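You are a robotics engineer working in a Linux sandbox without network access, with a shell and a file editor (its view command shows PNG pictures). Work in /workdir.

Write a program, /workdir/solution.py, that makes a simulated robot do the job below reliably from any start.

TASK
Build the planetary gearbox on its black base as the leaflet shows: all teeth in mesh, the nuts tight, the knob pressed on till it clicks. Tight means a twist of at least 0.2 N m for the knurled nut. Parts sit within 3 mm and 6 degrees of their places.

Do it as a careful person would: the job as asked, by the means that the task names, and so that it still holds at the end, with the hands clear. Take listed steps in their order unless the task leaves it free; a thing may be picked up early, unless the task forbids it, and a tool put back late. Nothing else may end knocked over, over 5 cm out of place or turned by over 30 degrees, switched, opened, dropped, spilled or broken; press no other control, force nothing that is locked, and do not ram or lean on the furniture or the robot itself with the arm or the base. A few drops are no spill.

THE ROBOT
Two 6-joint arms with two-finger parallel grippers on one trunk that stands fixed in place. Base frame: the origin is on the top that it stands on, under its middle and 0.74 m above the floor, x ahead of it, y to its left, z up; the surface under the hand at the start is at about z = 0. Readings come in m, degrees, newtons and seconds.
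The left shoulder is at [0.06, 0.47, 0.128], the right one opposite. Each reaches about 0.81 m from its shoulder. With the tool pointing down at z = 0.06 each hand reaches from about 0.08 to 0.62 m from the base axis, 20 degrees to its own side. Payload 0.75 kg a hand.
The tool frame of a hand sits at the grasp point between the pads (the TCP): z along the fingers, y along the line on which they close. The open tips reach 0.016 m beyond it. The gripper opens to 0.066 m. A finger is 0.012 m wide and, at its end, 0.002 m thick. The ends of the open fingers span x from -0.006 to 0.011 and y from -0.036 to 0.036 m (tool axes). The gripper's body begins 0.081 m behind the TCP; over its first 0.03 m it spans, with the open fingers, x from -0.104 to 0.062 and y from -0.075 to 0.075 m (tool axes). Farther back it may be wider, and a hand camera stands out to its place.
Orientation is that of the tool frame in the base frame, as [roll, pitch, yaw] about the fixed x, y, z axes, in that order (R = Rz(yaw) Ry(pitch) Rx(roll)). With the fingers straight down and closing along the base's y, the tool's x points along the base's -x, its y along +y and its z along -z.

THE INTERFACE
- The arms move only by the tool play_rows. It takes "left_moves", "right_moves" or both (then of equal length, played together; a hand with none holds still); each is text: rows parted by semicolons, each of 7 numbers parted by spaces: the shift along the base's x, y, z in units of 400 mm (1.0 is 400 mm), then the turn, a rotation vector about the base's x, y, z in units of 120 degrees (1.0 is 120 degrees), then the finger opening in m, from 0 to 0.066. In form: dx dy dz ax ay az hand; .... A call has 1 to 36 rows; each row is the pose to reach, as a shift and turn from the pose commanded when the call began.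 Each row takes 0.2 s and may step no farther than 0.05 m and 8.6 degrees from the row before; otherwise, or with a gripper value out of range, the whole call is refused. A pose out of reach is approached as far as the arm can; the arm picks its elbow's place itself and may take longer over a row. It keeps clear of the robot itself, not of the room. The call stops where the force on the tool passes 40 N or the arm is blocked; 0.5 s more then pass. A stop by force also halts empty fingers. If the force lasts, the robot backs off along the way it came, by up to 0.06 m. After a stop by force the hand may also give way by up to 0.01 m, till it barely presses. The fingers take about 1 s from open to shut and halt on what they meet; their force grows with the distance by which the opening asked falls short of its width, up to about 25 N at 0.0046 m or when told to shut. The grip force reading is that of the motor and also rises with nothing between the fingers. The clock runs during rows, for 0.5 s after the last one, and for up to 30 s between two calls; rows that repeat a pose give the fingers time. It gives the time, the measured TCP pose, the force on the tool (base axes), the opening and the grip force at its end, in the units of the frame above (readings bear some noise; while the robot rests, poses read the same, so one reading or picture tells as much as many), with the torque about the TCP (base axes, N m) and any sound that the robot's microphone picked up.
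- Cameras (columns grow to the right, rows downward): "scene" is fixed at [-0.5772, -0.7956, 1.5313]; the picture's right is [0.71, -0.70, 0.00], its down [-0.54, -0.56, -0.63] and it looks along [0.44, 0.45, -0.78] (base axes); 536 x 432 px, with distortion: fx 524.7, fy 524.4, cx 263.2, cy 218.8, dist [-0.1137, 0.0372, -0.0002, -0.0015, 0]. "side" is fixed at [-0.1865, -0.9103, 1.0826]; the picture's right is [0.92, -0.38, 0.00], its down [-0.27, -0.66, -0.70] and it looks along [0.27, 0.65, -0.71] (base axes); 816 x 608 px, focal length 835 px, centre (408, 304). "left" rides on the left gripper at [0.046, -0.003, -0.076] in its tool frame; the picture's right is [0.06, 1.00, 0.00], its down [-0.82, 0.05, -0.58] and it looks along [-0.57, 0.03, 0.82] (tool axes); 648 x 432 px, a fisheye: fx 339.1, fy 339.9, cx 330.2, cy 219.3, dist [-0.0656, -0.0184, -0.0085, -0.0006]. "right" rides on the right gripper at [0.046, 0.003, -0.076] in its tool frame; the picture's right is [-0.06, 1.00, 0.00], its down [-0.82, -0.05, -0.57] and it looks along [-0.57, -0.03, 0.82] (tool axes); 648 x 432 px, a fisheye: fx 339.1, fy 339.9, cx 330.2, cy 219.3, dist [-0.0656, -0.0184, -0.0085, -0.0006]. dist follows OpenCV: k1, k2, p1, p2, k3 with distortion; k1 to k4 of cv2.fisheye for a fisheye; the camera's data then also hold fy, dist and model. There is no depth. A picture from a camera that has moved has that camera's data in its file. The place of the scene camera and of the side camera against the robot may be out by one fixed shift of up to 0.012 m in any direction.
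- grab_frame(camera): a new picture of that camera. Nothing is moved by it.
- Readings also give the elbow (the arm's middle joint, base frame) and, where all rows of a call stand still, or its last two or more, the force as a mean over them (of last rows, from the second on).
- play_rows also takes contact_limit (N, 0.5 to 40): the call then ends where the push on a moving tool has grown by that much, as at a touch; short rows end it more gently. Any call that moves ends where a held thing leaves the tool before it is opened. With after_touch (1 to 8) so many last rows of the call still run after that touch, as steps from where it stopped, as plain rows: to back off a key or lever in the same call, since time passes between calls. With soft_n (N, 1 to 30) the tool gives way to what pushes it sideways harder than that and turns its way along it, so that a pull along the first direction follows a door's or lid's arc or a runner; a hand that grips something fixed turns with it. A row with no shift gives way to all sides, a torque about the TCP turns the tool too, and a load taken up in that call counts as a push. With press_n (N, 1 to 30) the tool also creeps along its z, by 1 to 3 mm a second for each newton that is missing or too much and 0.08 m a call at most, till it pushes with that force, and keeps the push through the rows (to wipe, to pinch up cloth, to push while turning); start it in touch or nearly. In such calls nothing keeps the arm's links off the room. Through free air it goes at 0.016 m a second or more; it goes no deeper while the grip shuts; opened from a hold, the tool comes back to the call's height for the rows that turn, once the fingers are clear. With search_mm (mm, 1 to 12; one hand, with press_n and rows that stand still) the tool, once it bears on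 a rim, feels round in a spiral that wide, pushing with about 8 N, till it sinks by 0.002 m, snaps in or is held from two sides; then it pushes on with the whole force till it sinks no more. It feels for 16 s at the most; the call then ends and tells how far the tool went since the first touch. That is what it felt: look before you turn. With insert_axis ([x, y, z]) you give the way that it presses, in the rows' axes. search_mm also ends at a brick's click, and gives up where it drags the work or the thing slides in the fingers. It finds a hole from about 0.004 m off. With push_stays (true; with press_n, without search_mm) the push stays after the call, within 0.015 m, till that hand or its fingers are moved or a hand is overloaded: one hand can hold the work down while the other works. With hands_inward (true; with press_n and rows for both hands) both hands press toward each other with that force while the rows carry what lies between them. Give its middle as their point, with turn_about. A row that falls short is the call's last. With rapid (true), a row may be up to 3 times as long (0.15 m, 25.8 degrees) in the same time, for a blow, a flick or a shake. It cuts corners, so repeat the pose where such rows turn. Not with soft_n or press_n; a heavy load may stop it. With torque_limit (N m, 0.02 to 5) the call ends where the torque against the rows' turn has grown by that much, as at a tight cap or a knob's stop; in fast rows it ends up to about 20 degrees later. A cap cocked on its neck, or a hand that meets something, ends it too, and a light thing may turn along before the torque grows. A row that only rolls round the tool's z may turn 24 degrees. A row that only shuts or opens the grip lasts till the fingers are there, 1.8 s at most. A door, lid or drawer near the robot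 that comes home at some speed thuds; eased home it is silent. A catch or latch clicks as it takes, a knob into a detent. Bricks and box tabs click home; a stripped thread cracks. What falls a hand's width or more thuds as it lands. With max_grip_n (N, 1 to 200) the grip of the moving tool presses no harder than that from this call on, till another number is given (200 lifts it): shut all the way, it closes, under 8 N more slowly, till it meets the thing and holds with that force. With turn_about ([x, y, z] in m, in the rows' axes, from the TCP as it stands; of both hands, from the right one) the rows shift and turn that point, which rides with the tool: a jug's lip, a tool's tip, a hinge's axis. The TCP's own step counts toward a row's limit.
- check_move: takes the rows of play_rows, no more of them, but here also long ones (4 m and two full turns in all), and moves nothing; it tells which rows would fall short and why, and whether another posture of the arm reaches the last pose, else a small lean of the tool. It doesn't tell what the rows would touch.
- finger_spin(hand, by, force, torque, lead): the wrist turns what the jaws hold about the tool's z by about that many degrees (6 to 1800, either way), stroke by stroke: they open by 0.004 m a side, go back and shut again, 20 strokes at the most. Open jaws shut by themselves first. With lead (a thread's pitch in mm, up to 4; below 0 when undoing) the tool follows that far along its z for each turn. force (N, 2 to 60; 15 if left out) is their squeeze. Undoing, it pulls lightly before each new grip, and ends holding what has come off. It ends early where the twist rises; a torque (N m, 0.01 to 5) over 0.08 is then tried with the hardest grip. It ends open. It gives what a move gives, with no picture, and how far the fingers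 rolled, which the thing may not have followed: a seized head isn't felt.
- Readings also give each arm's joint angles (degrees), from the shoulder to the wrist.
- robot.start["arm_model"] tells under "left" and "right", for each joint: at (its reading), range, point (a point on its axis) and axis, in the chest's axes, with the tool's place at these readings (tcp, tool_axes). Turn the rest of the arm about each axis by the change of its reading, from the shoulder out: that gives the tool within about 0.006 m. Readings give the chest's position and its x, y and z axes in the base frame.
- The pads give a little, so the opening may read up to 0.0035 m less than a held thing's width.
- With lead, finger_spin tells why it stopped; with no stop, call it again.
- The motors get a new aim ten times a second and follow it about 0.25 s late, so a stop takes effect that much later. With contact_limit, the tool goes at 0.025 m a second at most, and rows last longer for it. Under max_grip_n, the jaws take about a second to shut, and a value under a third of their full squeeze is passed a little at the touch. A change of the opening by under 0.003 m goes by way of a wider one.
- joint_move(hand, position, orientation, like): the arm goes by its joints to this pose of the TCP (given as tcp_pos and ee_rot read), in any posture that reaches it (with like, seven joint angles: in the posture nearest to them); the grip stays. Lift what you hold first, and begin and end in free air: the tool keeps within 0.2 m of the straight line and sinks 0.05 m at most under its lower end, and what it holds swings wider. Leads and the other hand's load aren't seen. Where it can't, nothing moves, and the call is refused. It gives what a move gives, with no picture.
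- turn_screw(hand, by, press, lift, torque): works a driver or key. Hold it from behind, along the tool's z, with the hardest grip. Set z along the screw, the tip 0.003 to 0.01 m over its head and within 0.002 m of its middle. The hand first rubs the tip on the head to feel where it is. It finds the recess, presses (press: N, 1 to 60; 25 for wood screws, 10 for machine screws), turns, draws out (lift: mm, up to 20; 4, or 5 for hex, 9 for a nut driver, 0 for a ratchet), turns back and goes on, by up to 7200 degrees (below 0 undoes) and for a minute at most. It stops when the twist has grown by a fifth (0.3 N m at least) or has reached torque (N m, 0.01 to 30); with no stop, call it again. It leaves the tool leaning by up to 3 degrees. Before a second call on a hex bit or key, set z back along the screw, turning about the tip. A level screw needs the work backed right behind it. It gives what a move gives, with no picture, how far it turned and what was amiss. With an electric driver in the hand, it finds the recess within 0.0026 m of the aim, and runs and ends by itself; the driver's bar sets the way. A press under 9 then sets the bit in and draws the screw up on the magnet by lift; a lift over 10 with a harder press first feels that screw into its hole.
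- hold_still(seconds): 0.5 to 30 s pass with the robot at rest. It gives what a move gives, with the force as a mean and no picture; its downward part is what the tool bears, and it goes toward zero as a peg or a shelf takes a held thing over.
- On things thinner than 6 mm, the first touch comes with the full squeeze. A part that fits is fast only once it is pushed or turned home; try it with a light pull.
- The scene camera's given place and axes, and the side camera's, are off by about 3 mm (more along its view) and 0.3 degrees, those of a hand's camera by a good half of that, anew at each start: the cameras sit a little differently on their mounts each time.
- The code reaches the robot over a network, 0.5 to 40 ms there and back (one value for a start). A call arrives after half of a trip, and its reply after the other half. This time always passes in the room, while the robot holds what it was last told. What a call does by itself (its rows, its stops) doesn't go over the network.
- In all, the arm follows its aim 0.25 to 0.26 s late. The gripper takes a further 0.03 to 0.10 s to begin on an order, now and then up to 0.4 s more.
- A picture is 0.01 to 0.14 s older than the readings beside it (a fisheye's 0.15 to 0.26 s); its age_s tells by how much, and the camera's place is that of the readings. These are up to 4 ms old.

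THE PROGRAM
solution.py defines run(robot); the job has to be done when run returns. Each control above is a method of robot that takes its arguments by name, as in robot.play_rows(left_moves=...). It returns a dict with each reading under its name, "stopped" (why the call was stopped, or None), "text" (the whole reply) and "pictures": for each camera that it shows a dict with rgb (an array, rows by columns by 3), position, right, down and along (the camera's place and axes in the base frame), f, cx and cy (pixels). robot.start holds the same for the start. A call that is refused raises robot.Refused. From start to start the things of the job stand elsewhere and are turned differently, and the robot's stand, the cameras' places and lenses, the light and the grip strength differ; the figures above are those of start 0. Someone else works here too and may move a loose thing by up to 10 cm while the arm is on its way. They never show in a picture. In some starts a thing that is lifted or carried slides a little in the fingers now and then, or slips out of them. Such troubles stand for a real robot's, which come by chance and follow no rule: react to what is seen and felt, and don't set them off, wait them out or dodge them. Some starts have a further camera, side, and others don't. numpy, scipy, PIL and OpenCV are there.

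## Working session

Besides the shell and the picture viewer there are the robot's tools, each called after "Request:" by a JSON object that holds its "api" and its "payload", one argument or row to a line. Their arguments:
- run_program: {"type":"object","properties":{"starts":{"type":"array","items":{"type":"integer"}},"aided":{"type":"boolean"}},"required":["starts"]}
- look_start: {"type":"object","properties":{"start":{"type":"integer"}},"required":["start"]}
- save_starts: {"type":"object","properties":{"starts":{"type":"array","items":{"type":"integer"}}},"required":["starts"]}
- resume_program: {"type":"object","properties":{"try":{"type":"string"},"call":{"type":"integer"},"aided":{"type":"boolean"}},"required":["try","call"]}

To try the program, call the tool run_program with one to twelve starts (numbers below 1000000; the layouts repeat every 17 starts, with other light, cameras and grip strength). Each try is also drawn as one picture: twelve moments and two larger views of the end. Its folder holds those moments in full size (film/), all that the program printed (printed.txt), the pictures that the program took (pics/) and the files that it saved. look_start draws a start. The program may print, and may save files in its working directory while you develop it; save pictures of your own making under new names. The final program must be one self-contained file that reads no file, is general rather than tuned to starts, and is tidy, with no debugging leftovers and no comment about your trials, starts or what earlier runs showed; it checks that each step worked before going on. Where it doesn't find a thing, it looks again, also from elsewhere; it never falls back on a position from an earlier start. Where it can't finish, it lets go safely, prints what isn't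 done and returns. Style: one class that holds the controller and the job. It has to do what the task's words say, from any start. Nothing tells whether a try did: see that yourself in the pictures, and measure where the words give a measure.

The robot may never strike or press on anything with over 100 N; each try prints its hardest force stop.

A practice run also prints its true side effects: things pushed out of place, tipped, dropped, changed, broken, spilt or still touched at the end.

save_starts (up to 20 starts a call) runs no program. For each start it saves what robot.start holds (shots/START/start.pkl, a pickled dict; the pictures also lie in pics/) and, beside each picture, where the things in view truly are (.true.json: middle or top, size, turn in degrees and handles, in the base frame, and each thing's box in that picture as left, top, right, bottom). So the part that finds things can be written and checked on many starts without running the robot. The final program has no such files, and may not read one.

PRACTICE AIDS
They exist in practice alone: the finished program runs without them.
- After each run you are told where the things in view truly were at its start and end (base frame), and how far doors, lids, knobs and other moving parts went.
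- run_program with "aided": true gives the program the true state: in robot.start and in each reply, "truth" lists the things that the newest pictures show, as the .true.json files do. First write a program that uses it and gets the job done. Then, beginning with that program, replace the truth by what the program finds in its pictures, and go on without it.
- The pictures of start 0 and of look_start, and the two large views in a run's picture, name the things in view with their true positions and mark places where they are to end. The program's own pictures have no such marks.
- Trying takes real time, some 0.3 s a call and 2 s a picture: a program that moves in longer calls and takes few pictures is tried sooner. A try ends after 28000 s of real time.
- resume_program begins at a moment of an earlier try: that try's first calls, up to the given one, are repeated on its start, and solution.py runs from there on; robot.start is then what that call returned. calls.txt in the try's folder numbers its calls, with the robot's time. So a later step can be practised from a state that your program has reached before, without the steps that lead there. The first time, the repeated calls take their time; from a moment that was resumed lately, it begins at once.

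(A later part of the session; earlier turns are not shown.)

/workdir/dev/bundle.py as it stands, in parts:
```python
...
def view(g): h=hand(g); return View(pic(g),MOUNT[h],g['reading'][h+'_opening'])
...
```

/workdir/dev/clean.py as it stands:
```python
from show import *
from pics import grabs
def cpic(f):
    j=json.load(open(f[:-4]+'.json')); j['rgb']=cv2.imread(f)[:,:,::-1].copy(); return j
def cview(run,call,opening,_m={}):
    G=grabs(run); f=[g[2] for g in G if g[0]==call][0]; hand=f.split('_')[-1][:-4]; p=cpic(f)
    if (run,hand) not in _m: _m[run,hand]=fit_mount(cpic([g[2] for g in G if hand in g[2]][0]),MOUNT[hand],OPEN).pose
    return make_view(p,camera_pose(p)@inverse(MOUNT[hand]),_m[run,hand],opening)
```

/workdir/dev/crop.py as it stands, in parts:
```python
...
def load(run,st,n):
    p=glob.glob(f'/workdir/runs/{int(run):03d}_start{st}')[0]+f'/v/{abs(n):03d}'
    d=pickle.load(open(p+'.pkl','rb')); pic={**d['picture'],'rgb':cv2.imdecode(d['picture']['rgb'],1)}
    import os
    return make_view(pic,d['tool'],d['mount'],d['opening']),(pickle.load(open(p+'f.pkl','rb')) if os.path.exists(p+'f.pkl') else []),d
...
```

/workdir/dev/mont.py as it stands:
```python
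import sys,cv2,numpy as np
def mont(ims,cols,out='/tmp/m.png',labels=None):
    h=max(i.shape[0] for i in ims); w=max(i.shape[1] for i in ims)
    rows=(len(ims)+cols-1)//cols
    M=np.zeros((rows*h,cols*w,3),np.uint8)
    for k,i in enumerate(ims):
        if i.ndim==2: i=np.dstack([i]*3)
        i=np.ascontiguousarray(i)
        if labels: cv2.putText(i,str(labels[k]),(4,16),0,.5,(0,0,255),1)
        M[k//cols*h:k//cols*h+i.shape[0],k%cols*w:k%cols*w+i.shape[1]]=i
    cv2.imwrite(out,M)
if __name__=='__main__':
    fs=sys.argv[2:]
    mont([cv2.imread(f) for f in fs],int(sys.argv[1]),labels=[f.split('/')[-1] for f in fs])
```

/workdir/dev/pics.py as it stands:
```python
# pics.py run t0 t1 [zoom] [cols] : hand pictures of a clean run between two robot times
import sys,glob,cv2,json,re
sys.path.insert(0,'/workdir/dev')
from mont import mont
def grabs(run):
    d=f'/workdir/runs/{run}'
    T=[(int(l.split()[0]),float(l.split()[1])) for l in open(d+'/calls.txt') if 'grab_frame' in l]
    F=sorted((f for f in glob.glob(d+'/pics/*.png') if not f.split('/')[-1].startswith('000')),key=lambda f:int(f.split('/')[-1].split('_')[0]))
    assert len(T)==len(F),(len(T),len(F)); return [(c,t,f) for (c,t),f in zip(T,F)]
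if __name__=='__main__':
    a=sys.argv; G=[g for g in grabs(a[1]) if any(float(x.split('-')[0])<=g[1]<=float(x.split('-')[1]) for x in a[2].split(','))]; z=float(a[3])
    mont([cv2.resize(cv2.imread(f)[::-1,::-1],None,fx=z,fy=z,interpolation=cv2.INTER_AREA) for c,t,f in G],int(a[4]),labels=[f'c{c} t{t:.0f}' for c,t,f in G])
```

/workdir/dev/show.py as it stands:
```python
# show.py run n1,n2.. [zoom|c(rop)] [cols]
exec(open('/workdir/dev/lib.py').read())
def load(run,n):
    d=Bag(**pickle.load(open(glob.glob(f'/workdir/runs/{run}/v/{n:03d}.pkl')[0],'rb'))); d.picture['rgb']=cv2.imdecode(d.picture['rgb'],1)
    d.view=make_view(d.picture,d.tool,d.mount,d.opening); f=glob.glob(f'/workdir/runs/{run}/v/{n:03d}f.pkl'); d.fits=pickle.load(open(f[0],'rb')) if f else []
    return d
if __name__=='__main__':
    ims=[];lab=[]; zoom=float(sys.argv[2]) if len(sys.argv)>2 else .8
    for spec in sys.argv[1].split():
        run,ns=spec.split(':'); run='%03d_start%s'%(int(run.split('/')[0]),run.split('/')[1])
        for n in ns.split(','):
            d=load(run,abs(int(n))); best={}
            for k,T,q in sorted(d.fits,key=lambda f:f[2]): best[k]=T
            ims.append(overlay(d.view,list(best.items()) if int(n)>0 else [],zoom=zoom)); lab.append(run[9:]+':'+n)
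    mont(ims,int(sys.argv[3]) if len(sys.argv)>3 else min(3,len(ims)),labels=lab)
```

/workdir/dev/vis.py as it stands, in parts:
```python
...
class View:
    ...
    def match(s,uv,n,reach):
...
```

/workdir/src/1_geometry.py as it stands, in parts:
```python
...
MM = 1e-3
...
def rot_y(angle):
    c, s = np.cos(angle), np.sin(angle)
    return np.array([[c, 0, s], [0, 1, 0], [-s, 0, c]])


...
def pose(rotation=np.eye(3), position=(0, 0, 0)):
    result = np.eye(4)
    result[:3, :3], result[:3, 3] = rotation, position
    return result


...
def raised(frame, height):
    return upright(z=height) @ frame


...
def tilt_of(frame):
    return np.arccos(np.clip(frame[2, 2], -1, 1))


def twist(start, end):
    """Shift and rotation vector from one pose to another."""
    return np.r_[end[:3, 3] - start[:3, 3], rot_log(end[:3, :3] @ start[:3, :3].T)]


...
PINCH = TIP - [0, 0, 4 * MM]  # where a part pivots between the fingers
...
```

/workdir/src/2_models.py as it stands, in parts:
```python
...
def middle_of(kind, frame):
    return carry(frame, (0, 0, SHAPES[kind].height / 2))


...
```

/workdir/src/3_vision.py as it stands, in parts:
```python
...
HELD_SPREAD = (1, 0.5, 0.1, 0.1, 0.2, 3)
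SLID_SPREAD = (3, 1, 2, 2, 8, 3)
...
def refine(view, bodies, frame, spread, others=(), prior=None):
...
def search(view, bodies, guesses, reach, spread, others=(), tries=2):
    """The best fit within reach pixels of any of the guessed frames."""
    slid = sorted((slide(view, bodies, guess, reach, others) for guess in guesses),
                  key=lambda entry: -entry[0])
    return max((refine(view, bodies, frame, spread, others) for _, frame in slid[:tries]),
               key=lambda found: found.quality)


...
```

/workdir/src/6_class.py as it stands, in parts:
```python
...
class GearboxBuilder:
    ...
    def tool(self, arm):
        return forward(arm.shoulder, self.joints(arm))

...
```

```bash
cd /workdir && python dev/pics.py 033_start123 1495-1511,1640-1659,1800-1816,1950-1963 1 4; awk '/fit_part t=1485/{f=1} f{print}' runs/033_start123/dev.txt | tail -75 | cut -c1-150 | head -50
```

```text
   =roll[2] 100 True [413.4 -49.5 110.5] ax[0.7 -1.4] q5 49.8 gap 23.4 T[0.54, -0.27, 0.07] F[-12.6, -18.3, -9.7] [([0.413, -0.05, 0.099], -21.0, 0), 
   =roll[2] -100 True [414.3 -47.7 122.5] ax[-0.5 0.5] q5 -49.5 gap 39.9 T[0.15, -0.22, -0.02] F[-2.1, -1.7, -2.8] [([0.413, -0.05, 0.099], -21.0, 0),
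   =sight_stack #266 q0.57/1893 [-0.1 0.0 0.1]r[-0.0 0.0 0.1]
   =sight_seated[2] #266 q0.56/154 [0.1 0.2 6.6]r[-1.4 0.1 -2.8]
   =roll[2] 100 True [411.0 -49.6 106.3] ax[0.4 -1.6] q5 49.9 gap 23.0 T[-0.12, 0.14, 0.07] F[-9.3, -11.7, -8.4] [([0.413, -0.05, 0.099], -112.0, 0), 
   =roll[2] -100 True [415.0 -47.2 127.5] ax[-0.3 1.1] q5 -49.7 gap 40.2 T[-0.23, 0.18, 0.04] F[13.8, 16.2, 4.6] [([0.413, -0.05, 0.099], -112.0, 0), 
   =sight_stack #267 q0.57/1873 [0.3 0.0 -0.2]r[0.0 -0.0 -0.0]
   =sight_seated[2] #267 q0.55/145 [0.0 0.2 6.3]r[-1.4 0.2 1.1]
   =roll[2] 100 True [413.3 -49.8 112.7] ax[0.5 -0.8] q5 49.9 gap 23.0 T[0.46, -0.09, 0.05] F[-13.4, -17.4, -5.2] [([0.413, -0.05, 0.098], 158.0, 0), 
   =roll[2] -200 True [414.9 -48.3 136.8] ax[-1.2 1.1] q5 -149.9 gap 40.1 T[-0.08, -0.05, 0.0] F[-9.3, -10.8, -2.9] [([0.413, -0.05, 0.098], 157.0, 0)
   =sight_stack #268 q0.54/1994 [-0.1 0.8 0.1]r[0.3 0.1 0.0]
   =sight_seated[2] #268 q0.40/106 [-0.2 0.1 4.7]r[-0.6 -1.8 5.3]
   =roll[2] 300 True [412.8 -49.3 110.7] ax[0.7 -0.2] q5 149.5 gap 23.2 T[0.07, -0.06, 0.01] F[-2.1, -3.9, -3.4] [([0.413, -0.05, 0.097], -122.0, 0), 
   =roll[2] -300 True [412.0 -51.2 127.9] ax[-0.2 0.9] q5 -149.5 gap 40.0 T[0.17, -0.24, -0.04] F[-10.7, -12.3, -6.0] [([0.413, -0.05, 0.097], -122.0,
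   =sight_stack #269 q0.54/1891 [-0.3 0.1 -0.2]r[-0.0 -0.0 0.1]
   =sight_seated[2] #269 q0.41/105 [-0.1 0.2 3.8]r[-0.6 -0.5 0.5]
   =roll[2] 300 True [412.4 -49.5 103.9] ax[0.8 -0.7] q5 149.3 gap 23.0 T[0.4, -0.3, 0.08] F[-7.5, -11.7, -9.4] [([0.413, -0.05, 0.096], -75.0, 0), ([
   =roll[2] -300 True [412.8 -50.2 129.0] ax[0.0 0.8] q5 -149.4 gap 40.1 T[0.17, -0.2, -0.07] F[-11.5, -12.3, -5.7] [([0.413, -0.05, 0.096], -76.0, 0)
   =sight_stack #270 q0.54/1947 [0.2 0.1 0.1]r[0.0 0.1 -0.0]
   =sight_seated[2] #270 q0.38/97 [-0.1 0.2 2.6]r[-0.7 -0.7 0.1]
   =roll[2] 300 True [412.3 -50.0 111.2] ax[0.9 -0.4] q5 150.2 gap 23.2 T[0.39, -0.33, 0.08] F[-7.9, -9.2, -10.2] [([0.413, -0.05, 0.095], -31.0, 0), 
   =roll[2] -301 True [412.1 -51.6 131.2] ax[-0.2 0.7] q5 -149.5 gap 40.2 T[0.27, -0.13, -0.03] F[-10.2, -12.6, -6.5] [([0.413, -0.05, 0.095], -32.0, 
   =sight_stack #271 q0.54/1940 [-0.3 -0.0 0.1]r[-0.0 0.0 -0.0]
   =sight_seated[2] #271 q0.41/102 [-0.1 0.1 1.6]r[-0.7 -0.8 0.4]
   =roll[2] 300 True [412.3 -50.2 107.5] ax[0.9 -1.1] q5 150.1 gap 23.0 T[0.2, -0.11, 0.06] F[0.2, -0.7, -2.0] [([0.413, -0.05, 0.094], 13.0, 0), ([0.
   =roll[2] -300 True [411.1 -50.2 132.6] ax[0.0 1.2] q5 -149.4 gap 40.0 T[0.3, -0.15, -0.02] F[-12.8, -15.1, -6.3] [([0.413, -0.05, 0.094], 13.0, 0),
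   =sight_stack #272 q0.56/2004 [0.1 -0.1 -0.2]r[0.0 0.0 0.1]
   =sight_seated[2] #272 q0.43/106 [-0.1 0.1 0.7]r[-0.6 -0.7 1.1]
   =roll[2] 300 True [412.7 -49.3 104.8] ax[0.7 -0.5] q5 149.8 gap 23.2 T[-0.3, 0.03, 0.07] F[8.4, 9.4, -0.3] [([0.413, -0.05, 0.093], 59.0, 0), ([0.3
   =roll[2] -300 True [411.2 -49.9 129.9] ax[-0.0 1.0] q5 -149.3 gap 40.1 T[0.15, -0.12, 0.02] F[-8.4, -9.9, -4.4] [([0.413, -0.05, 0.093], 59.0, 0), 
   =sight_stack #273 q0.54/1908 [0.1 -0.2 -0.2]r[-0.1 -0.1 -0.0]
   =sight_seated[2] #273 q0.43/100 [-0.0 0.1 -0.4]r[-0.3 -0.5 -0.3]
   !! play_rows 2510.3 stopped in row 28 (right hand): the torque grew by the amount asked
   =roll[2] 300 False [412.6 -49.6 109.0] ax[1.7 -1.1] q5 105.1 gap 23.4 T[-0.17, 0.28, -0.24] F[2.6, 2.1, 0.1] [([0.413, -0.05, 0.092], 148.0, 0), ([
   =roll[2] -154 True [414.4 -53.3 134.6] ax[-2.5 -1.7] q5 -49.3 gap 39.9 T[0.25, -0.1, 0.04] F[-16.9, -19.4, -6.7] [([0.413, -0.05, 0.092], 149.0, 0)
   =sight_stack #274 q0.59/1936 [0.2 -0.4 0.2]r[-0.1 -0.0 -0.2]
   =sight_seated[2] #274 q0.55/137 [0.0 0.1 -0.3]r[-1.5 0.3 -0.6]
   !! play_rows 2535.3 stopped in row 12 (right hand): the torque grew by the amount asked
   =roll[2] 100 False [413.8 -46.7 110.9] ax[0.2 1.3] q5 -21.0 gap 23.1 T[0.2, -0.02, -0.05] F[-4.0, -5.4, -2.8] [([0.413, -0.05, 0.092], 140.0, 0), (
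   =roll[2] -29 True [413.3 -48.6 134.2] ax[-0.4 0.7] q5 -49.8 gap 40.5 T[0.17, -0.24, -0.04] F[-15.8, -18.0, -6.2] [([0.413, -0.05, 0.092], 140.0, 0)
   =sight_stack #275 q0.59/1909 [0.2 -0.2 -0.1]r[-0.0 -0.1 -0.0]
   =sight_seated[2] #275 q0.55/133 [0.0 0.1 -0.2]r[-1.4 0.0 -0.0]
   !! play_rows 2550.3 stopped in row 13 (right hand): the torque grew by the amount asked
   =roll[2] 100 False [413.6 -46.8 107.0] ax[1.1 -0.3] q5 -19.0 gap 23.3 T[0.19, 0.08, -0.15] F[-2.7, -3.8, -0.5] [([0.413, -0.05, 0.092], 138.0, 0), 
   inspect t=2555 c=1580 right nut
    =sight_stack #276 q0.60/1547 [-0.3 -0.1 -0.1]r[0.0 -0.1 0.2]
    =sight_seated[2] #276 q0.50/113 [0.0 0.1 -0.0]r[-0.9 0.3 0.1]
   =inspect[2] #276 q0.50/113 [0.0 0.1 -0.0]r[-0.9 0.3 0.1]
 fit_part t=2556 c=1582 knob
  =plan right cost 0 from [417.0 -267.1] lean 0 q [ 29  18 102   0  58  -6] tilt0 True
```

View /tmp/m.png

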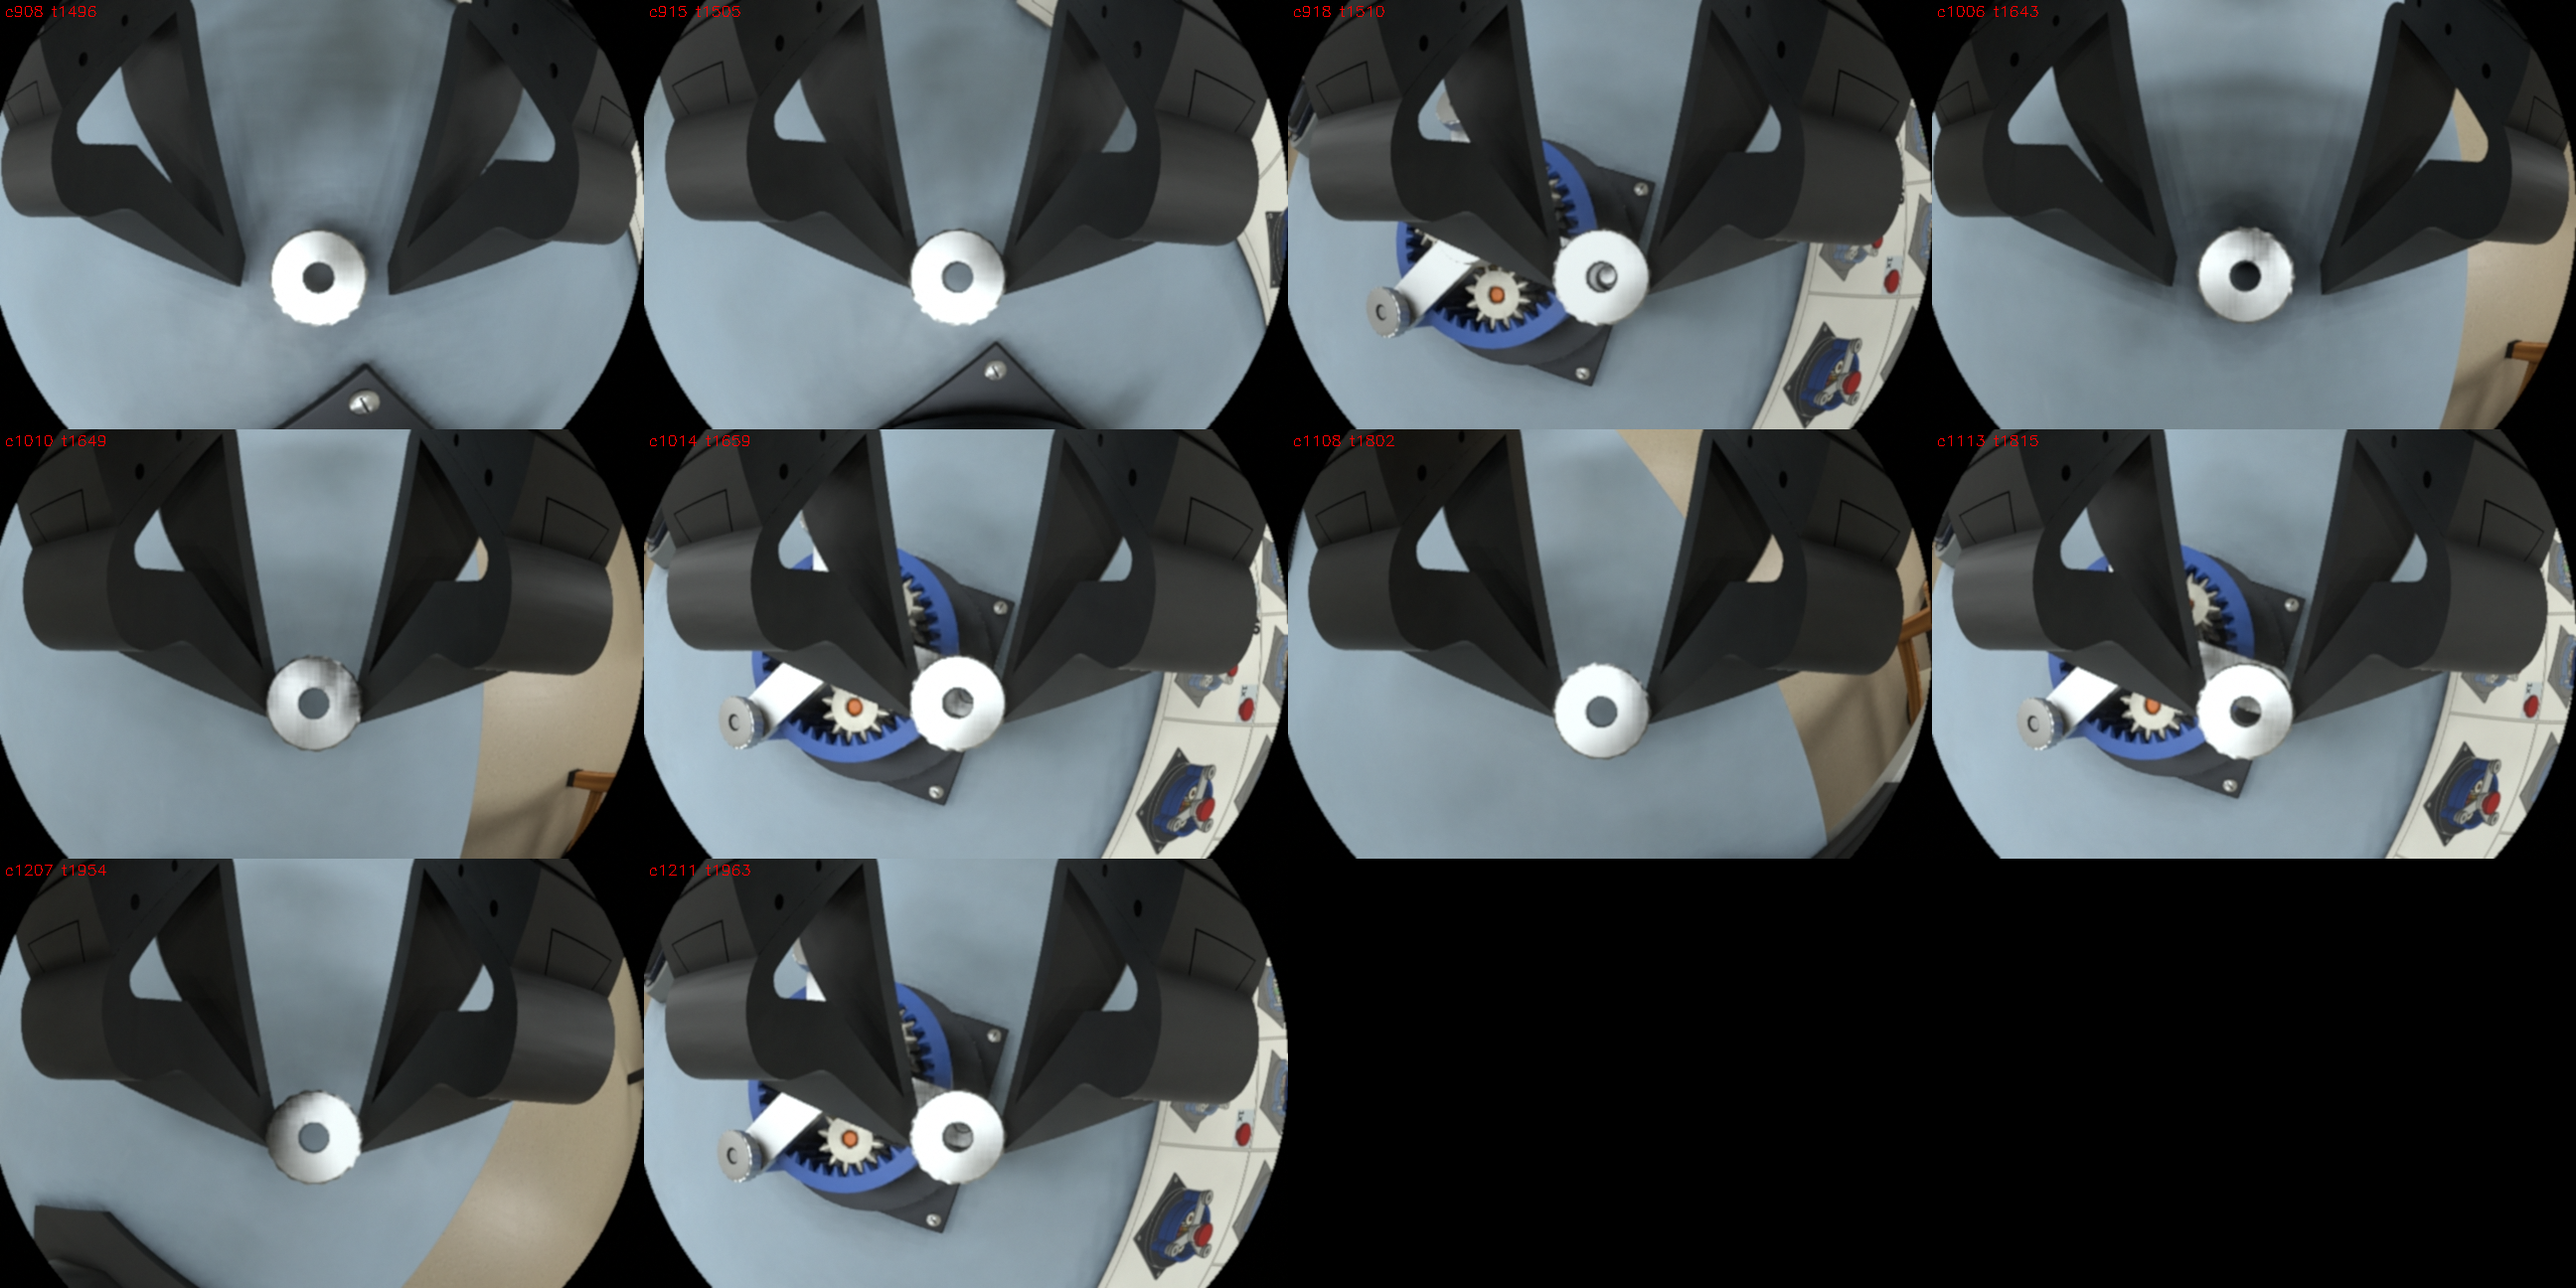

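```bash
cd /workdir && cat src/3_vision.py; cat dev/lib.py; cat dev/t_held5.py; grep -n "ends_look_alike" -A8 src/4_survey.py
```

```text
# ---------------------------------------------------------------- fitting drawings to pictures

# How far a fit may stray from what is expected: mm along and degrees about the part's axes.
STACK_SPREAD = (3, 3, 3, 1, 1, 1)
ROTOR_SPREAD = (0.3, 0.3, 0.3, 0.3, 0.3, 5)
SEATED_SPREAD = (0.1, 0.1, 3, 0.5, 0.5, 5)
HELD_SPREAD = (1, 0.5, 0.1, 0.1, 0.2, 3)
SLID_SPREAD = (3, 1, 2, 2, 8, 3)
RESTING_SPREAD = (20, 20, 0.25, 0.1, 0.1, 10)
FREE_SPREAD = (10, 10, 10, 10, 10, 10)


def fisheye_radius(lens, angle):
    return angle * np.polyval([*lens.dist[::-1], 1], angle ** 2)


def project(lens, points):
    """Pixels of points given in the camera's frame."""
    across = np.hypot(points[..., 0], points[..., 1]) + 1e-12
    angle = np.arctan2(across, points[..., 2])
    radius = fisheye_radius(lens, np.minimum(angle, 1.2)) + np.maximum(angle - 1.2, 0)
    return points[..., :2] * (radius / across)[..., None] * lens.focal + lens.centre


def pixels_of(view, points):
    return project(view.lens, carry(inverse(view.eye), points))


def point_at(view, pixel, height):
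    """Where the ray of a pixel meets a level plane."""
    flat = (np.asarray(pixel, float) - view.lens.centre) / view.lens.focal + 1e-12
    angles = np.linspace(0, 1.3, 600)
    angle = np.interp(norm(flat), fisheye_radius(view.lens, angles), angles)
    ray = view.eye[:3, :3] @ np.r_[flat / norm(flat) * np.sin(angle), np.cos(angle)]
    return view.eye[:3, 3] + ray * (height - view.eye[2, 3]) / min(ray[2], -0.05)


def camera_pose(picture):
    left, _, right = np.linalg.svd(np.array([picture[k] for k in ("right", "down", "along")]).T)
    return pose(left @ right, picture["position"])


def make_view(picture, tool, mount, opening):
    """A hand camera's picture; clear holds each pixel's distance from the fingers and the rim."""
    lens = Bag(focal=np.array([picture["f"], picture["fy"]]), dist=list(picture["dist"])[:4],
               centre=np.array([picture["cx"], picture["cy"]]))
    free = np.zeros(picture["rgb"].shape[:2], "u1")
    cv2.circle(free, tuple(lens.centre.astype(int)), int(0.95 * lens.focal[0]), 1, -1)
    for outline in both_fingers(FINGER_OUTLINE, opening):
        outline = np.linspace(outline, np.roll(outline, -1, 0), 10, axis=1).reshape(-1, 3)
        cv2.fillPoly(free, [project(lens, carry(inverse(mount), outline)).round().astype("i4")], 0)
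    free[[0, -1]] = free[:, [0, -1]] = 0
    return Bag(image=cv2.GaussianBlur(picture["rgb"].astype("f4"), (0, 0), 0.7), lens=lens,
               clear=cv2.distanceTransform(free, cv2.DIST_L2, 3), tool=tool, eye=tool @ mount,
               edge_maps=None, tinted=None)


def tinted(view):
    """The view with its colours strengthened, so that steel stands out from the table."""
    if view.tinted is None:
        grey = view.image.mean(2, keepdims=True)
        view.tinted = Bag(**{**vars(view), "image": grey + 7 * (view.image - grey), "edge_maps": None})
    return view.tinted


def lookup(image, pixels):
    column, row = np.moveaxis(np.round(pixels).astype(int), -1, 0)
    return image[np.clip(row, 0, image.shape[0] - 1), np.clip(column, 0, image.shape[1] - 1)]


def hidden_by(shape, points, eye):
    """Which of the points the solid hides from the eye; all in the solid's frame."""
    ray = eye - points
    ray /= norm(ray, axis=1)[:, None]
    a = (ray[:, :2] ** 2).sum(1) + 1e-12
    b = (ray[:, :2] * points[:, :2]).sum(1)
    root = np.sqrt(np.maximum(b * b - a * ((points[:, :2] ** 2).sum(1) - shape.radius ** 2), 0))
    slab = (np.array([[0], [shape.height]]) - points[:, 2]) / (ray[:, 2] + 1e-12)
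    enter = np.maximum(np.maximum((-b - root) / a, slab.min(0)), 0)
    leave = np.minimum((-b + root) / a, slab.max(0))
    crossing = leave > enter + 1e-5
    steps = np.linspace(0.03, 0.995, 36) ** 1.5
    way = enter[crossing, None] + (leave - enter)[crossing, None] * steps
    probe = (points[crossing, None] + way[..., None] * ray[crossing, None]).astype("f4")
    index = (probe[..., :2] / shape.cell + (shape.half + 0.5)).astype("i4")
    index = index[..., 1] * len(shape.low) + index[..., 0]
    hidden = np.zeros(len(points), bool)
    hidden[crossing] = ((probe[..., 2] > shape.low.ravel()[index])
                        & (probe[..., 2] < shape.high.ravel()[index])).any(1)
    return hidden


def edges_in_view(view, bodies, frame, others=(), margin=6):
    """The edges that the view shows of bodies, a list of (kind, pose in the frame).

    others, with poses in the robot's base frame, only hide.
    """
    screens = [(SHAPES[kind], inverse(frame @ at)) for kind, at in bodies]
    screens += [(SHAPES[kind], inverse(at)) for kind, at in others]
    rows = []
    for kind, at in bodies:
        shape = SHAPES[kind]
        sight = carry(inverse(frame @ at), view.eye[:3, 3]) - shape.point
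        a, b = shape.normal, shape.other_normal
        facing, other_facing = (sight * a).sum(1) > 0, (sight * b).sum(1) > 0
        sharp = (a * b).sum(1) < 0.1
        keep = np.nonzero((facing != other_facing) | (facing & sharp))[0]
        proud = shape.point[keep] + 0.3 * MM * (a[keep] + b[keep]) * [1, 1, 0] + [0, 0, 0.2 * MM]
        proud = carry(frame @ at, proud)
        shown = lookup(view.clear, pixels_of(view, proud)) > margin
        for screen, into in screens:
            keep, proud = keep[shown], proud[shown]
            shown = ~hidden_by(screen, carry(into, proud), carry(into, view.eye[:3, 3]))
        keep = keep[shown]
        rows.append(np.c_[carry(at, shape.point[keep]), shape.tangent[keep] @ at[:3, :3].T,
                          shape.length[keep]])
    rows = np.vstack(rows)
    return Bag(point=rows[:, :3], tangent=rows[:, 3:6], length=rows[:, 6])


def draw_edges(view, edges, frame):
    """Pixel, normal in the picture and weight (length in pixels) of each edge sample."""
    pixels = pixels_of(view, carry(frame, edges.point))
    along = (pixels_of(view, carry(frame, edges.point + 1e-5 * edges.tangent)) - pixels) / 1e-5
    scale = norm(along, axis=1) + 1e-9
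    return pixels, along[:, ::-1] * [1, -1] / scale[:, None], np.minimum(scale * edges.length, 8)


def nearest_edges(view, pixels, normals, reach):
    """Distance along each normal to the likeliest edge in the picture, and that edge's strength."""
    offsets = np.arange(-reach - 1.5, reach + 1.6, 0.5)
    lines = pixels[:, None] + offsets[:, None] * normals[:, None]
    aside = (normals[:, ::-1] * [1, -1])[:, None]
    profile = sum(cv2.remap(view.image, (lines + k * aside).astype("f4"), None, cv2.INTER_CUBIC,
                            borderMode=cv2.BORDER_REPLICATE) for k in (-1, 0, 1)) / 3
    step = norm(profile[:, 2:] - profile[:, :-2], axis=2) * 100 / (profile[:, 1:-1].mean(2) + 40)
    before, here, after, offsets = step[:, :-2], step[:, 1:-1], step[:, 2:], offsets[2:-2]
    strength = np.where((here >= before) & (here > after), here ** 2 / (here ** 2 + 64), 0)
    merit = strength * here ** 0.25 * np.exp(-0.5 * (offsets / (0.6 * reach)) ** 2)
    best = np.arange(len(pixels)), merit.argmax(1)
    bend = np.minimum(before[best] - 2 * here[best] + after[best], -1e-6)
    fraction = np.clip(0.25 * (before[best] - after[best]) / bend, -0.5, 0.5)
    return offsets[best[1]] + fraction, strength[best]


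def pull_onto_edges(view, edges, frame, prior, spread, reaches):
    """Gauss-Newton steps of a frame toward the picture's edges.

    spread says how far it may stray from the prior: mm along and degrees about its own axes.
    """
    if len(edges.point) < 8:
        return Bag(pose=frame, quality=0.0, support=0.0)
    stiffness = 1 / np.r_[np.array(spread[:3]) * MM, rad(spread[3:])] ** 2
    for reach in reaches:
        pixels, normals, length = draw_edges(view, edges, frame)
        miss, strength = nearest_edges(view, pixels, normals, reach)
        weight = 1.4 * length * strength / (1 + (miss / max(0.35, reach / 4)) ** 2)
        nudged = pixels_of(view, carry(frame, edges.point[:, None] + 1e-6 * np.eye(3)))
        slope = ((nudged - pixels[:, None]) * normals[:, None]).sum(2) / 1e-6
        slope = np.c_[slope, np.cross(edges.point, slope)]
        step = np.linalg.solve(
            slope.T @ (slope * weight[:, None]) + np.diag(stiffness),
            slope.T @ (weight * miss) + stiffness * twist(np.eye(4), inverse(frame) @ prior))
        frame = frame @ pose(rot_exp(step[3:]), step[:3])
    support = (length * strength * np.exp(-0.5 * (miss / 0.7) ** 2)).sum()
    return Bag(pose=frame, quality=support / (length.sum() + 20), support=support)


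def refine(view, bodies, frame, spread, others=(), prior=None):
    prior = frame if prior is None else prior
    for reaches in (8, 6, 5, 4), (3, 3, 2, 2):
        edges = edges_in_view(view, bodies, frame, others)
        found = pull_onto_edges(view, edges, frame, prior, spread, reaches)
        frame = found.pose
    return found


MAP_BORDER = 64


def edge_maps(view):
    """How clearly an edge runs through each pixel, for twelve directions."""
    if view.edge_maps is None:
        scale = (12.5 / (view.image.mean(2) + 40))[..., None]
        gx, gy = cv2.Sobel(view.image, -1, 1, 0) * scale, cv2.Sobel(view.image, -1, 0, 1) * scale
        xx, xy, yy = (gx * gx).sum(2), (gx * gy).sum(2), (gy * gy).sum(2)
        maps = []
        for c, s in unit(np.arange(12) * pi / 12).astype("f4"):
            energy = c * c * xx + 2 * c * s * xy + s * s * yy
            clarity = energy / (energy + 100) * np.square(np.square(energy / (xx + yy + 1e-3)))
            clarity[view.clear < 4] = 0.1
            clarity = np.pad(cv2.GaussianBlur(clarity, (0, 0), 0.9), MAP_BORDER, constant_values=0.1)
            maps.append((255 * clarity).astype("u1"))
        view.edge_maps = maps
    return view.edge_maps


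def slide(view, bodies, frame, reach, others):
    """Score and level shift of the frame that best lay its edges on the picture's."""
    edges = edges_in_view(view, bodies, frame, others)
    if len(edges.point) < 8:
        return 0.0, frame
    few = slice(None, None, max(1, len(edges.point) // 200))
    pixels, normals, length = (column[few] for column in draw_edges(view, edges, frame))
    directions = np.round(np.arctan2(normals[:, 1], normals[:, 0]) * 12 / pi).astype(int) % 12
    reach = min(reach, MAP_BORDER)
    maps, size = edge_maps(view), 2 * reach + 1
    total = np.zeros((size, size), "f4")
    corners = np.round(pixels).astype(int) + MAP_BORDER - reach
    for (x, y), direction, weight in zip(corners, directions, length.astype("f4")):
        total += weight * maps[direction][y:y + size, x:x + size]
    y, x = np.unravel_index(total.argmax(), total.shape)
    middle = carry(frame, edges.point.mean(0))
    moved = point_at(view, pixels_of(view, middle) + [x - reach, y - reach], middle[2])
    return total[y, x] / (length.sum() + 20), pose(position=moved - middle) @ frame


def search(view, bodies, guesses, reach, spread, others=(), tries=2):
    """The best fit within reach pixels of any of the guessed frames."""
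    slid = sorted((slide(view, bodies, guess, reach, others) for guess in guesses),
                  key=lambda entry: -entry[0])
    return max((refine(view, bodies, frame, spread, others) for _, frame in slid[:tries]),
               key=lambda found: found.quality)


def alone(kind):
    return [(kind, np.eye(4))]


def fit_mount(picture, mount, opening):
    """The camera's pose on the hand, from where the picture shows the fingers."""
    view = make_view(picture, np.eye(4), mount, opening)
    rows = []
    for (a, b), count in zip(np.vstack(both_fingers(FINGER_EDGES, opening)), (30, 30, 5) * 2):
        span = norm(b - a)
        rows += [np.r_[a + (b - a) * t, (b - a) / span, span / count]
                 for t in np.linspace(0.1, 0.9, count)]
    rows = np.array(rows)
    edges = Bag(point=carry(inverse(mount), rows[:, :3]), tangent=rows[:, 3:6] @ mount[:3, :3],
                length=rows[:, 6])
    fits = [pull_onto_edges(view, edges, mount @ pose(position=shift * MM), mount,
                            (2, 2, 3, 0.1, 0.1, 0.1), (14, 12, 10, 8, 6, 4, 3, 2, 2))
            for shift in np.vstack([np.zeros(3), 2 * np.eye(3), -2 * np.eye(3)])]
    found = max(fits, key=lambda fit: fit.quality)
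    return Bag(pose=inverse(found.pose @ inverse(mount)) @ mount, quality=found.quality)


import glob,pickle,json,time,sys
sys.path.insert(0,'/workdir/dev')
for f in sorted(glob.glob('/workdir/src/[0-9]_*.py')): exec(compile(open(f).read(),f,'exec'))
from mont import mont
np.set_printoptions(suppress=True,linewidth=200,precision=2)
cv2.setNumThreads(1)
MOUNT={'left':pose(rot_exp([-.4901,-.461,1.4599]),[.0464,-.0028,-.076]),'right':pose(rot_exp([-.469,-.4971,1.5744]),[.0464,.0028,-.076])}
def oldshots(path):
    L=pickle.load(open(glob.glob(f'/workdir/runs/{path}/log.pkl')[0],'rb')); out=[]
    for n,kw,r,c in L:
        if n=='grab_frame' and 'reading' in r and kw['camera'] in MOUNT:
            h=kw['camera']; p=r['pictures'][h]; out.append(Bag(hand=h,picture=p,tool=camera_pose(p)@inverse(MOUNT[h]),opening=r['reading'][h+'_opening'],tag=r.get('tag')))
    return out
NAMES={'bronze bush':'bush','planet gear':'planet','ring gear':'ring','sun gear':'sun','gearbox cover':'cover','knurled nut':'nut'}
def true_pose(t):
    k=NAMES.get(t['name'],t['name']); yaw=rad(t['yaw']); off={'output carrier':(7.3,0),'middle carrier':(7.3,0),'cover':(0,16.2),'ring':(0,9.1)}.get(k,(0,0))
    T=upright(*t['centre'][:2],t['foot_top_z'][0],yaw)@upright(-off[0]*MM,-off[1]*MM,0,rad(-30) if k in('ring','cover') else 0)
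    return k,T
def truth(n):
    out={}
    for f in glob.glob(f'/workdir/shots/{n%17}/pics/*.true.json'):
        for t in json.load(open(f))['things']: out[(t['name'],*t['centre'])]=true_pose(t)
    return list(out.values())
def overlay(view,items,size=None,zoom=1,others=(),flip=True):
    """items: [(kind, world pose)]"""
    uv=[draw_edges(view,edges_in_view(view,alone(k),T,[o for j,o in enumerate(items) if j!=i]+list(others)),T)[0] for i,(k,T) in enumerate(items)]
    if size and len(uv[0]):
        c=(uv[0].max(0)+uv[0].min(0))/2; zoom=size/(np.ptp(uv[0],axis=0).max()*1.15+16); o=c-size/2/zoom; dim=(size,size)
    else: o=np.zeros(2); dim=(int(648*zoom),int(432*zoom))
    im=cv2.warpAffine(np.clip(view.image[:,:,::-1],0,255).astype('u1'),np.c_[np.eye(2)*zoom,-o*zoom],dim,flags=cv2.INTER_CUBIC)
    for i,u in enumerate(uv):
        for p in (u-o)*zoom: cv2.circle(im,tuple(np.round(p*16).astype(int)),10 if zoom<1.5 else 16,[(255,0,255),(0,255,0),(0,255,255),(255,255,0)][min(i,1+i%3)],-1,cv2.LINE_AA,4)
    return np.ascontiguousarray(im[::-1,::-1]) if flip else im
from clean import *
import re,copy
class B(GearboxBuilder):
    def __init__(s): pass
n_=0
for f in sorted(glob.glob('/workdir/runs/02[356]_*/dev.txt')):
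    run=f.split('/')[-2]; L=open(f).read().split('\n'); kind=None
    for l in L:
        m=re.match(r'\s*fit_part t=\S+ c=\S+ (.*)',l)
        if m: kind=m[1].strip()
        m=re.search(r'=sight_held\S* #(\d+) q(\S+)/\S+ (.*) gap',l)
        if m and kind=='ring':
            d=load(run,int(m[1])); was=d.arm.held.pose.copy(); B().sight_held(d.arm,d.view); n_+=1
            T=pose(position=-PINCH)@d.arm.held.pose@inverse(was)@pose(position=PINCH)
            new=np.r_[T[:3,3]*1e3,deg(rot_log(T[:3,:3]))]; old=np.array([float(x) for x in re.findall(r'-?\d+\.\d',m[3])])
            if abs(new-old).max()>1.5 or abs(old).max()>8: print(run,m[1],m[2],old,new)
print(n_)
151:def ends_look_alike(view, kind, place):
152-    """Seen from straight above, a nut on its head cannot be told from one on its foot."""
153-    sight = view.eye[:3, 3] - place
154-    return kind == "nut" and sight[2] > np.cos(rad(14)) * norm(sight)
155-
156-
157-def fit_resting(view, kind, rests, level, reach, others=()):
158-    """The best fit of a part in one of these resting poses near a level frame.
159-
--
185:                       and not (kind == lost and ends_look_alike(view, kind, place))]
186-            fits = []
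187-            for view in sorted(showing, key=lambda view: norm(view.eye[:3, 3] - place))[:2]:
188-                foot = point_at(view, pixels_of(view, place), 0.4 * SHAPES[kind].height)
189-                fits.append(fit_resting(view, kind, resting_poses(kind)[:None if kind == lost else 1],
190-                                        upright(*foot[:2]), int(6 / view.eye[2, 3])))
191-            found += sorted(fits, key=lambda fit: fit.quality)[-1:]
192-    parts = []
193-    for part in sorted(found, key=lambda part: -part.quality + 0.05 * (part.kind == "nut")):
```

```bash
cd /workdir/dev && cat > t_held6.py <<'E'
from clean import *
import re,copy
def trial(arm,view):
    held, pinch = arm.held, view.tool @ pose(position=PINCH)
    body = [(held.kind, pose(position=-PINCH) @ held.pose)]
    freedom = np.array([1, 1, 1, 0.25, 1, 0.1])
    pivots = [pose(rot_y(angle)) for angle in rad(np.arange(-49, 50, 7))]
    trials = [([pinch], HELD_SPREAD, 0)] + [([raised(pinch, z * MM) @ pivot for pivot in pivots], SLID_SPREAD,0) for z in (-6, -3, 0, 3, 6)]
    out=[]
    for guesses, spread, doubt in trials:
        rough = search(view, body, guesses, 20, spread * freedom)
        found = refine(view, body, rough.pose, spread * freedom)
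        move = twist(pinch, found.pose)
        out.append((found.quality - 5 * norm(move[:3]) - 0.1 * norm(move[3:]),found.quality,deg(norm(move[3:])),deg(tilt_of(found.pose@body[0][1]))))
    return out[0],max(out[1:])
for f in sorted(glob.glob('/workdir/runs/0[23]*/dev.txt')):
    run=f.split('/')[-2]; kind=None
    if int(run[:3])<23: continue
    for l in open(f):
        m=re.match(r'\s*fit_part t=\S+ c=\S+ (.*)',l)
        if m: kind=m[1].strip()
        m=re.search(r'=plan .* lean (\S+)',l)
        if m: lean=m[1]
        m=re.search(r'=sight_held\S* #(\d+) q(\S+)/\S+ (.*) gap',l)
        if m and kind==sys.argv[1]:
            old=np.array([float(x) for x in re.findall(r'-?\d+\.\d',m[3])])
            if abs(old[4])<3: continue
            d=load(run,int(m[1])); a,b=trial(d.arm,d.view)
            P=d.view.tool@d.arm.held.pose; s=d.view.eye[:3,3]-P[:3,3]; ax=deg(np.arccos(s@P[:3,2]/norm(s)))
            tr=[(norm(np.array(x['centre'])-middle_of(kind,P)),x['tilt']) for x in d.truth or [] if kind in x['name']]
            print(run,m[1],'lean',lean,'axial %.0f'%ax,old,'same m%.2f q%.2f tilt%.0f | slid m%.2f q%.2f tilt%.0f'%(a[0],a[1],a[3],b[0],b[1],b[3]),'gain %.3f'%(b[0]-a[0]),'true',min(tr)[1] if tr and min(tr)[0]<.02 else None)
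E
python t_held6.py nut
```

```text
023_start6 143 lean 16 axial 38 [-0.9 -0.2  3.2  0.1 -3.7 -0. ] same m0.37 q0.38 tilt0 | slid m0.47 q0.48 tilt2 gain 0.094 true 0
023_start6 144 lean 16 axial 35 [ 1.5  0.1 -2.7  0.1  3.5 -0. ] same m0.35 q0.35 tilt1 | slid m0.44 q0.46 tilt9 gain 0.087 true 4
025_start14 171 lean 16 axial 39 [-2.6  0.  -2.1  0.5  9.4 -0.1] same m0.32 q0.35 tilt1 | slid m0.32 q0.35 tilt5 gain -0.003 true 179
025_start14 173 lean 16 axial 48 [-3.1  0.4 -2.1  0.4 -5.2 -0. ] same m0.35 q0.36 tilt0 | slid m0.39 q0.41 tilt4 gain 0.033 true 172
026_start13 235 lean -24 axial 3 [-0.9  0.3  0.8 -0.1 -3.1 -0. ] same m0.49 q0.49 tilt0 | slid m0.52 q0.54 tilt4 gain 0.023 true 0
026_start13 236 lean -24 axial 3 [ 1.8 -0.1 -2.1 -1.8  8.6 -0.2] same m0.45 q0.45 tilt4 | slid m0.62 q0.64 tilt4 gain 0.171 true 2
032_start110 21 lean 0 axial 23 [ 0.7 -0.1  0.4  0.3  5.1 -0. ] same m0.46 q0.46 tilt0 | slid m0.54 q0.55 tilt5 gain 0.086 true 0
032_start110 58 lean 0 axial 22 [-0.1 -0.1  1.   0.2  5.5  0. ] same m0.48 q0.48 tilt0 | slid m0.52 q0.54 tilt6 gain 0.044 true 0
032_start110 59 lean 0 axial 27 [ 0.6 -0.  -1.2 -0.4 -5.9 -0. ] same m0.45 q0.45 tilt1 | slid m0.55 q0.56 tilt6 gain 0.100 true 6
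032_start110 99 lean 140 axial 165 [ 0.1  0.2  4.1 -0.5 12.4 -0.1] same m0.30 q0.30 tilt180 | slid m0.34 q0.39 tilt168 gain 0.042 true 1
032_start41 22 lean 0 axial 22 [-0.8 -0.1  1.1  0.   5.3 -0. ] same m0.42 q0.42 tilt0 | slid m0.46 q0.47 tilt6 gain 0.036 true 1
032_start41 34 lean 0 axial 23 [-0.4 -0.1  0.7  0.1  4.8 -0. ] same m0.43 q0.43 tilt0 | slid m0.54 q0.55 tilt5 gain 0.110 true 0
032_start41 54 lean 0 axial 22 [-0.7 -0.   0.7  0.   5.9 -0. ] same m0.43 q0.43 tilt0 | slid m0.45 q0.46 tilt6 gain 0.022 true 0
032_start41 55 lean 0 axial 28 [ 0.6  0.  -1.5 -0.  -5.6  0. ] same m0.40 q0.40 tilt0 | slid m0.48 q0.50 tilt6 gain 0.078 true 5
032_start41 57 lean 0 axial 23 [ 1.1  0.   0.3 -0.   3.   0. ] same m0.43 q0.43 tilt0 | slid m0.50 q0.51 tilt3 gain 0.070 true 0
032_start41 125 lean -24 axial 2 [-2.2  0.  -0.  -0.5  3.1 -0.1] same m0.51 q0.52 tilt2 | slid m0.60 q0.62 tilt1 gain 0.097 true 0
033_start122 95 lean 0 axial 24 [-0.3 -0.1  0.7 -0.3  4.9  0. ] same m0.39 q0.39 tilt0 | slid m0.47 q0.48 tilt5 gain 0.077 true 0
033_start122 115 lean 0 axial 25 [-0.3 -0.1  0.8 -0.1  4.5  0. ] same m0.43 q0.43 tilt0 | slid m0.47 q0.48 tilt5 gain 0.041 true 0
033_start122 135 lean 0 axial 24 [-0.1 -0.2  0.7  0.2  4.5 -0. ] same m0.37 q0.37 tilt0 | slid m0.52 q0.53 tilt5 gain 0.145 true 1
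033_start123 94 lean 0 axial 24 [-0.6 -0.1  1.2 -0.3  4.5  0. ] same m0.44 q0.44 tilt0 | slid m0.54 q0.56 tilt5 gain 0.106 true 0
033_start123 115 lean 0 axial 24 [-0.3 -0.2  1.6  0.1  4.9  0. ] same m0.44 q0.44 tilt1 | slid m0.55 q0.57 tilt4 gain 0.116 true 1
033_start123 135 lean -24 axial 2 [ 0.2  0.1  1.6 -0.7  6.9 -0.1] same m0.50 q0.51 tilt2 | slid m0.60 q0.62 tilt5 gain 0.092 true 2
033_start123 160 lean -24 axial 2 [ 0.4  0.1  1.1 -0.9  7.9 -0. ] same m0.50 q0.50 tilt2 | slid m0.59 q0.61 tilt7 gain 0.096 true 2
033_start123 185 lean -24 axial 3 [ 1.5 -0.2 -2.1 -0.8 11.7 -0. ] same m0.52 q0.52 tilt2 | slid m0.58 q0.61 tilt11 gain 0.065 true 1
033_start123 210 lean -24 axial 2 [-0.2  0.2  1.7 -1.   6.7 -0.1] same m0.47 q0.47 tilt2 | slid m0.59 q0.61 tilt5 gain 0.118 true 2
033_start123 235 lean -24 axial 3 [ 1.2 -0.1 -1.5 -1.1 10.7  0. ] same m0.49 q0.49 tilt2 | slid m0.60 q0.63 tilt9 gain 0.111 true 1
033_start123 260 lean -24 axial 2 [ -1.2  -0.1  -2.3  -1.  -27.3  -0.5] same m0.38 q0.39 tilt3 | slid m0.59 q0.65 tilt30 gain 0.209 true 29
033_start124 125 lean 0 axial 24 [-0.9 -0.3  1.2  0.   3.7 -0. ] same m0.39 q0.39 tilt0 | slid m0.46 q0.47 tilt4 gain 0.073 true 0
033_start126 103 lean 0 axial 23 [-0.4 -0.1  0.9 -0.3  5.   0. ] same m0.44 q0.44 tilt0 | slid m0.52 q0.53 tilt5 gain 0.076 true 0
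033_start126 124 lean 0 axial 24 [-0.4 -0.2  1.4 -0.4  5.   0. ] same m0.44 q0.45 tilt0 | slid m0.54 q0.56 tilt5 gain 0.099 true 0
033_start128 110 lean 0 axial 24 [  3.8   0.4  -4.8   1.2 -15.4   0.2] same m0.29 q0.30 tilt1 | slid m0.53 q0.58 tilt16 gain 0.238 true 15
033_start128 133 lean 8 axial 32 [  0.9  -0.1  -2.1  -0.4 -10.1  -0. ] same m0.29 q0.29 tilt1 | slid m0.50 q0.53 tilt11 gain 0.213 true 13
033_start128 134 lean 8 axial 22 [-0.4 -0.   0.7 -0.3  3.3  0. ] same m0.45 q0.45 tilt10 | slid m0.49 q0.50 tilt7 gain 0.045 true 12
033_start128 158 lean 8 axial 32 [ 0.3  0.  -1.3  0.5 -4.3 -0. ] same m0.45 q0.45 tilt1 | slid m0.54 q0.56 tilt5 gain 0.093 true 7
033_start129 115 lean 0 axial 24 [-0.8 -0.2  2.3 -0.4  4.6  0. ] same m0.39 q0.39 tilt0 | slid m0.43 q0.45 tilt5 gain 0.039 true 0
033_start129 136 lean 0 axial 24 [ 0.1 -0.   0.5 -0.1  5.7  0. ] same m0.42 q0.42 tilt1 | slid m0.50 q0.52 tilt5 gain 0.084 true 1
033_start129 138 lean 0 axial 29 [-0.7 -0.   0.4  0.5 -4.4  0. ] same m0.43 q0.43 tilt1 | slid m0.54 q0.55 tilt5 gain 0.110 true 6
033_start129 155 lean 0 axial 24 [ 0.1 -0.2  1.   0.   4.7 -0. ] same m0.35 q0.36 tilt0 | slid m0.52 q0.53 tilt5 gain 0.164 true 0
033_start129 158 lean 0 axial 28 [ 1.3  0.1 -1.9 -0.1 -3.5 -0. ] same m0.46 q0.46 tilt1 | slid m0.47 q0.49 tilt4 gain 0.016 true 7
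033_start130 101 lean 0 axial 24 [-0.3 -0.1  1.5 -0.3  4.4  0. ] same m0.42 q0.42 tilt0 | slid m0.48 q0.50 tilt5 gain 0.061 true 0
033_start130 123 lean 0 axial 25 [-0.9 -0.1  1.6  0.4  4.8 -0. ] same m0.41 q0.41 tilt1 | slid m0.48 q0.50 tilt4 gain 0.074 true 1
033_start131 108 lean 0 axial 24 [-0.2 -0.1  0.7  0.2  5.1 -0. ] same m0.40 q0.41 tilt0 | slid m0.52 q0.53 tilt5 gain 0.115 true 0
```

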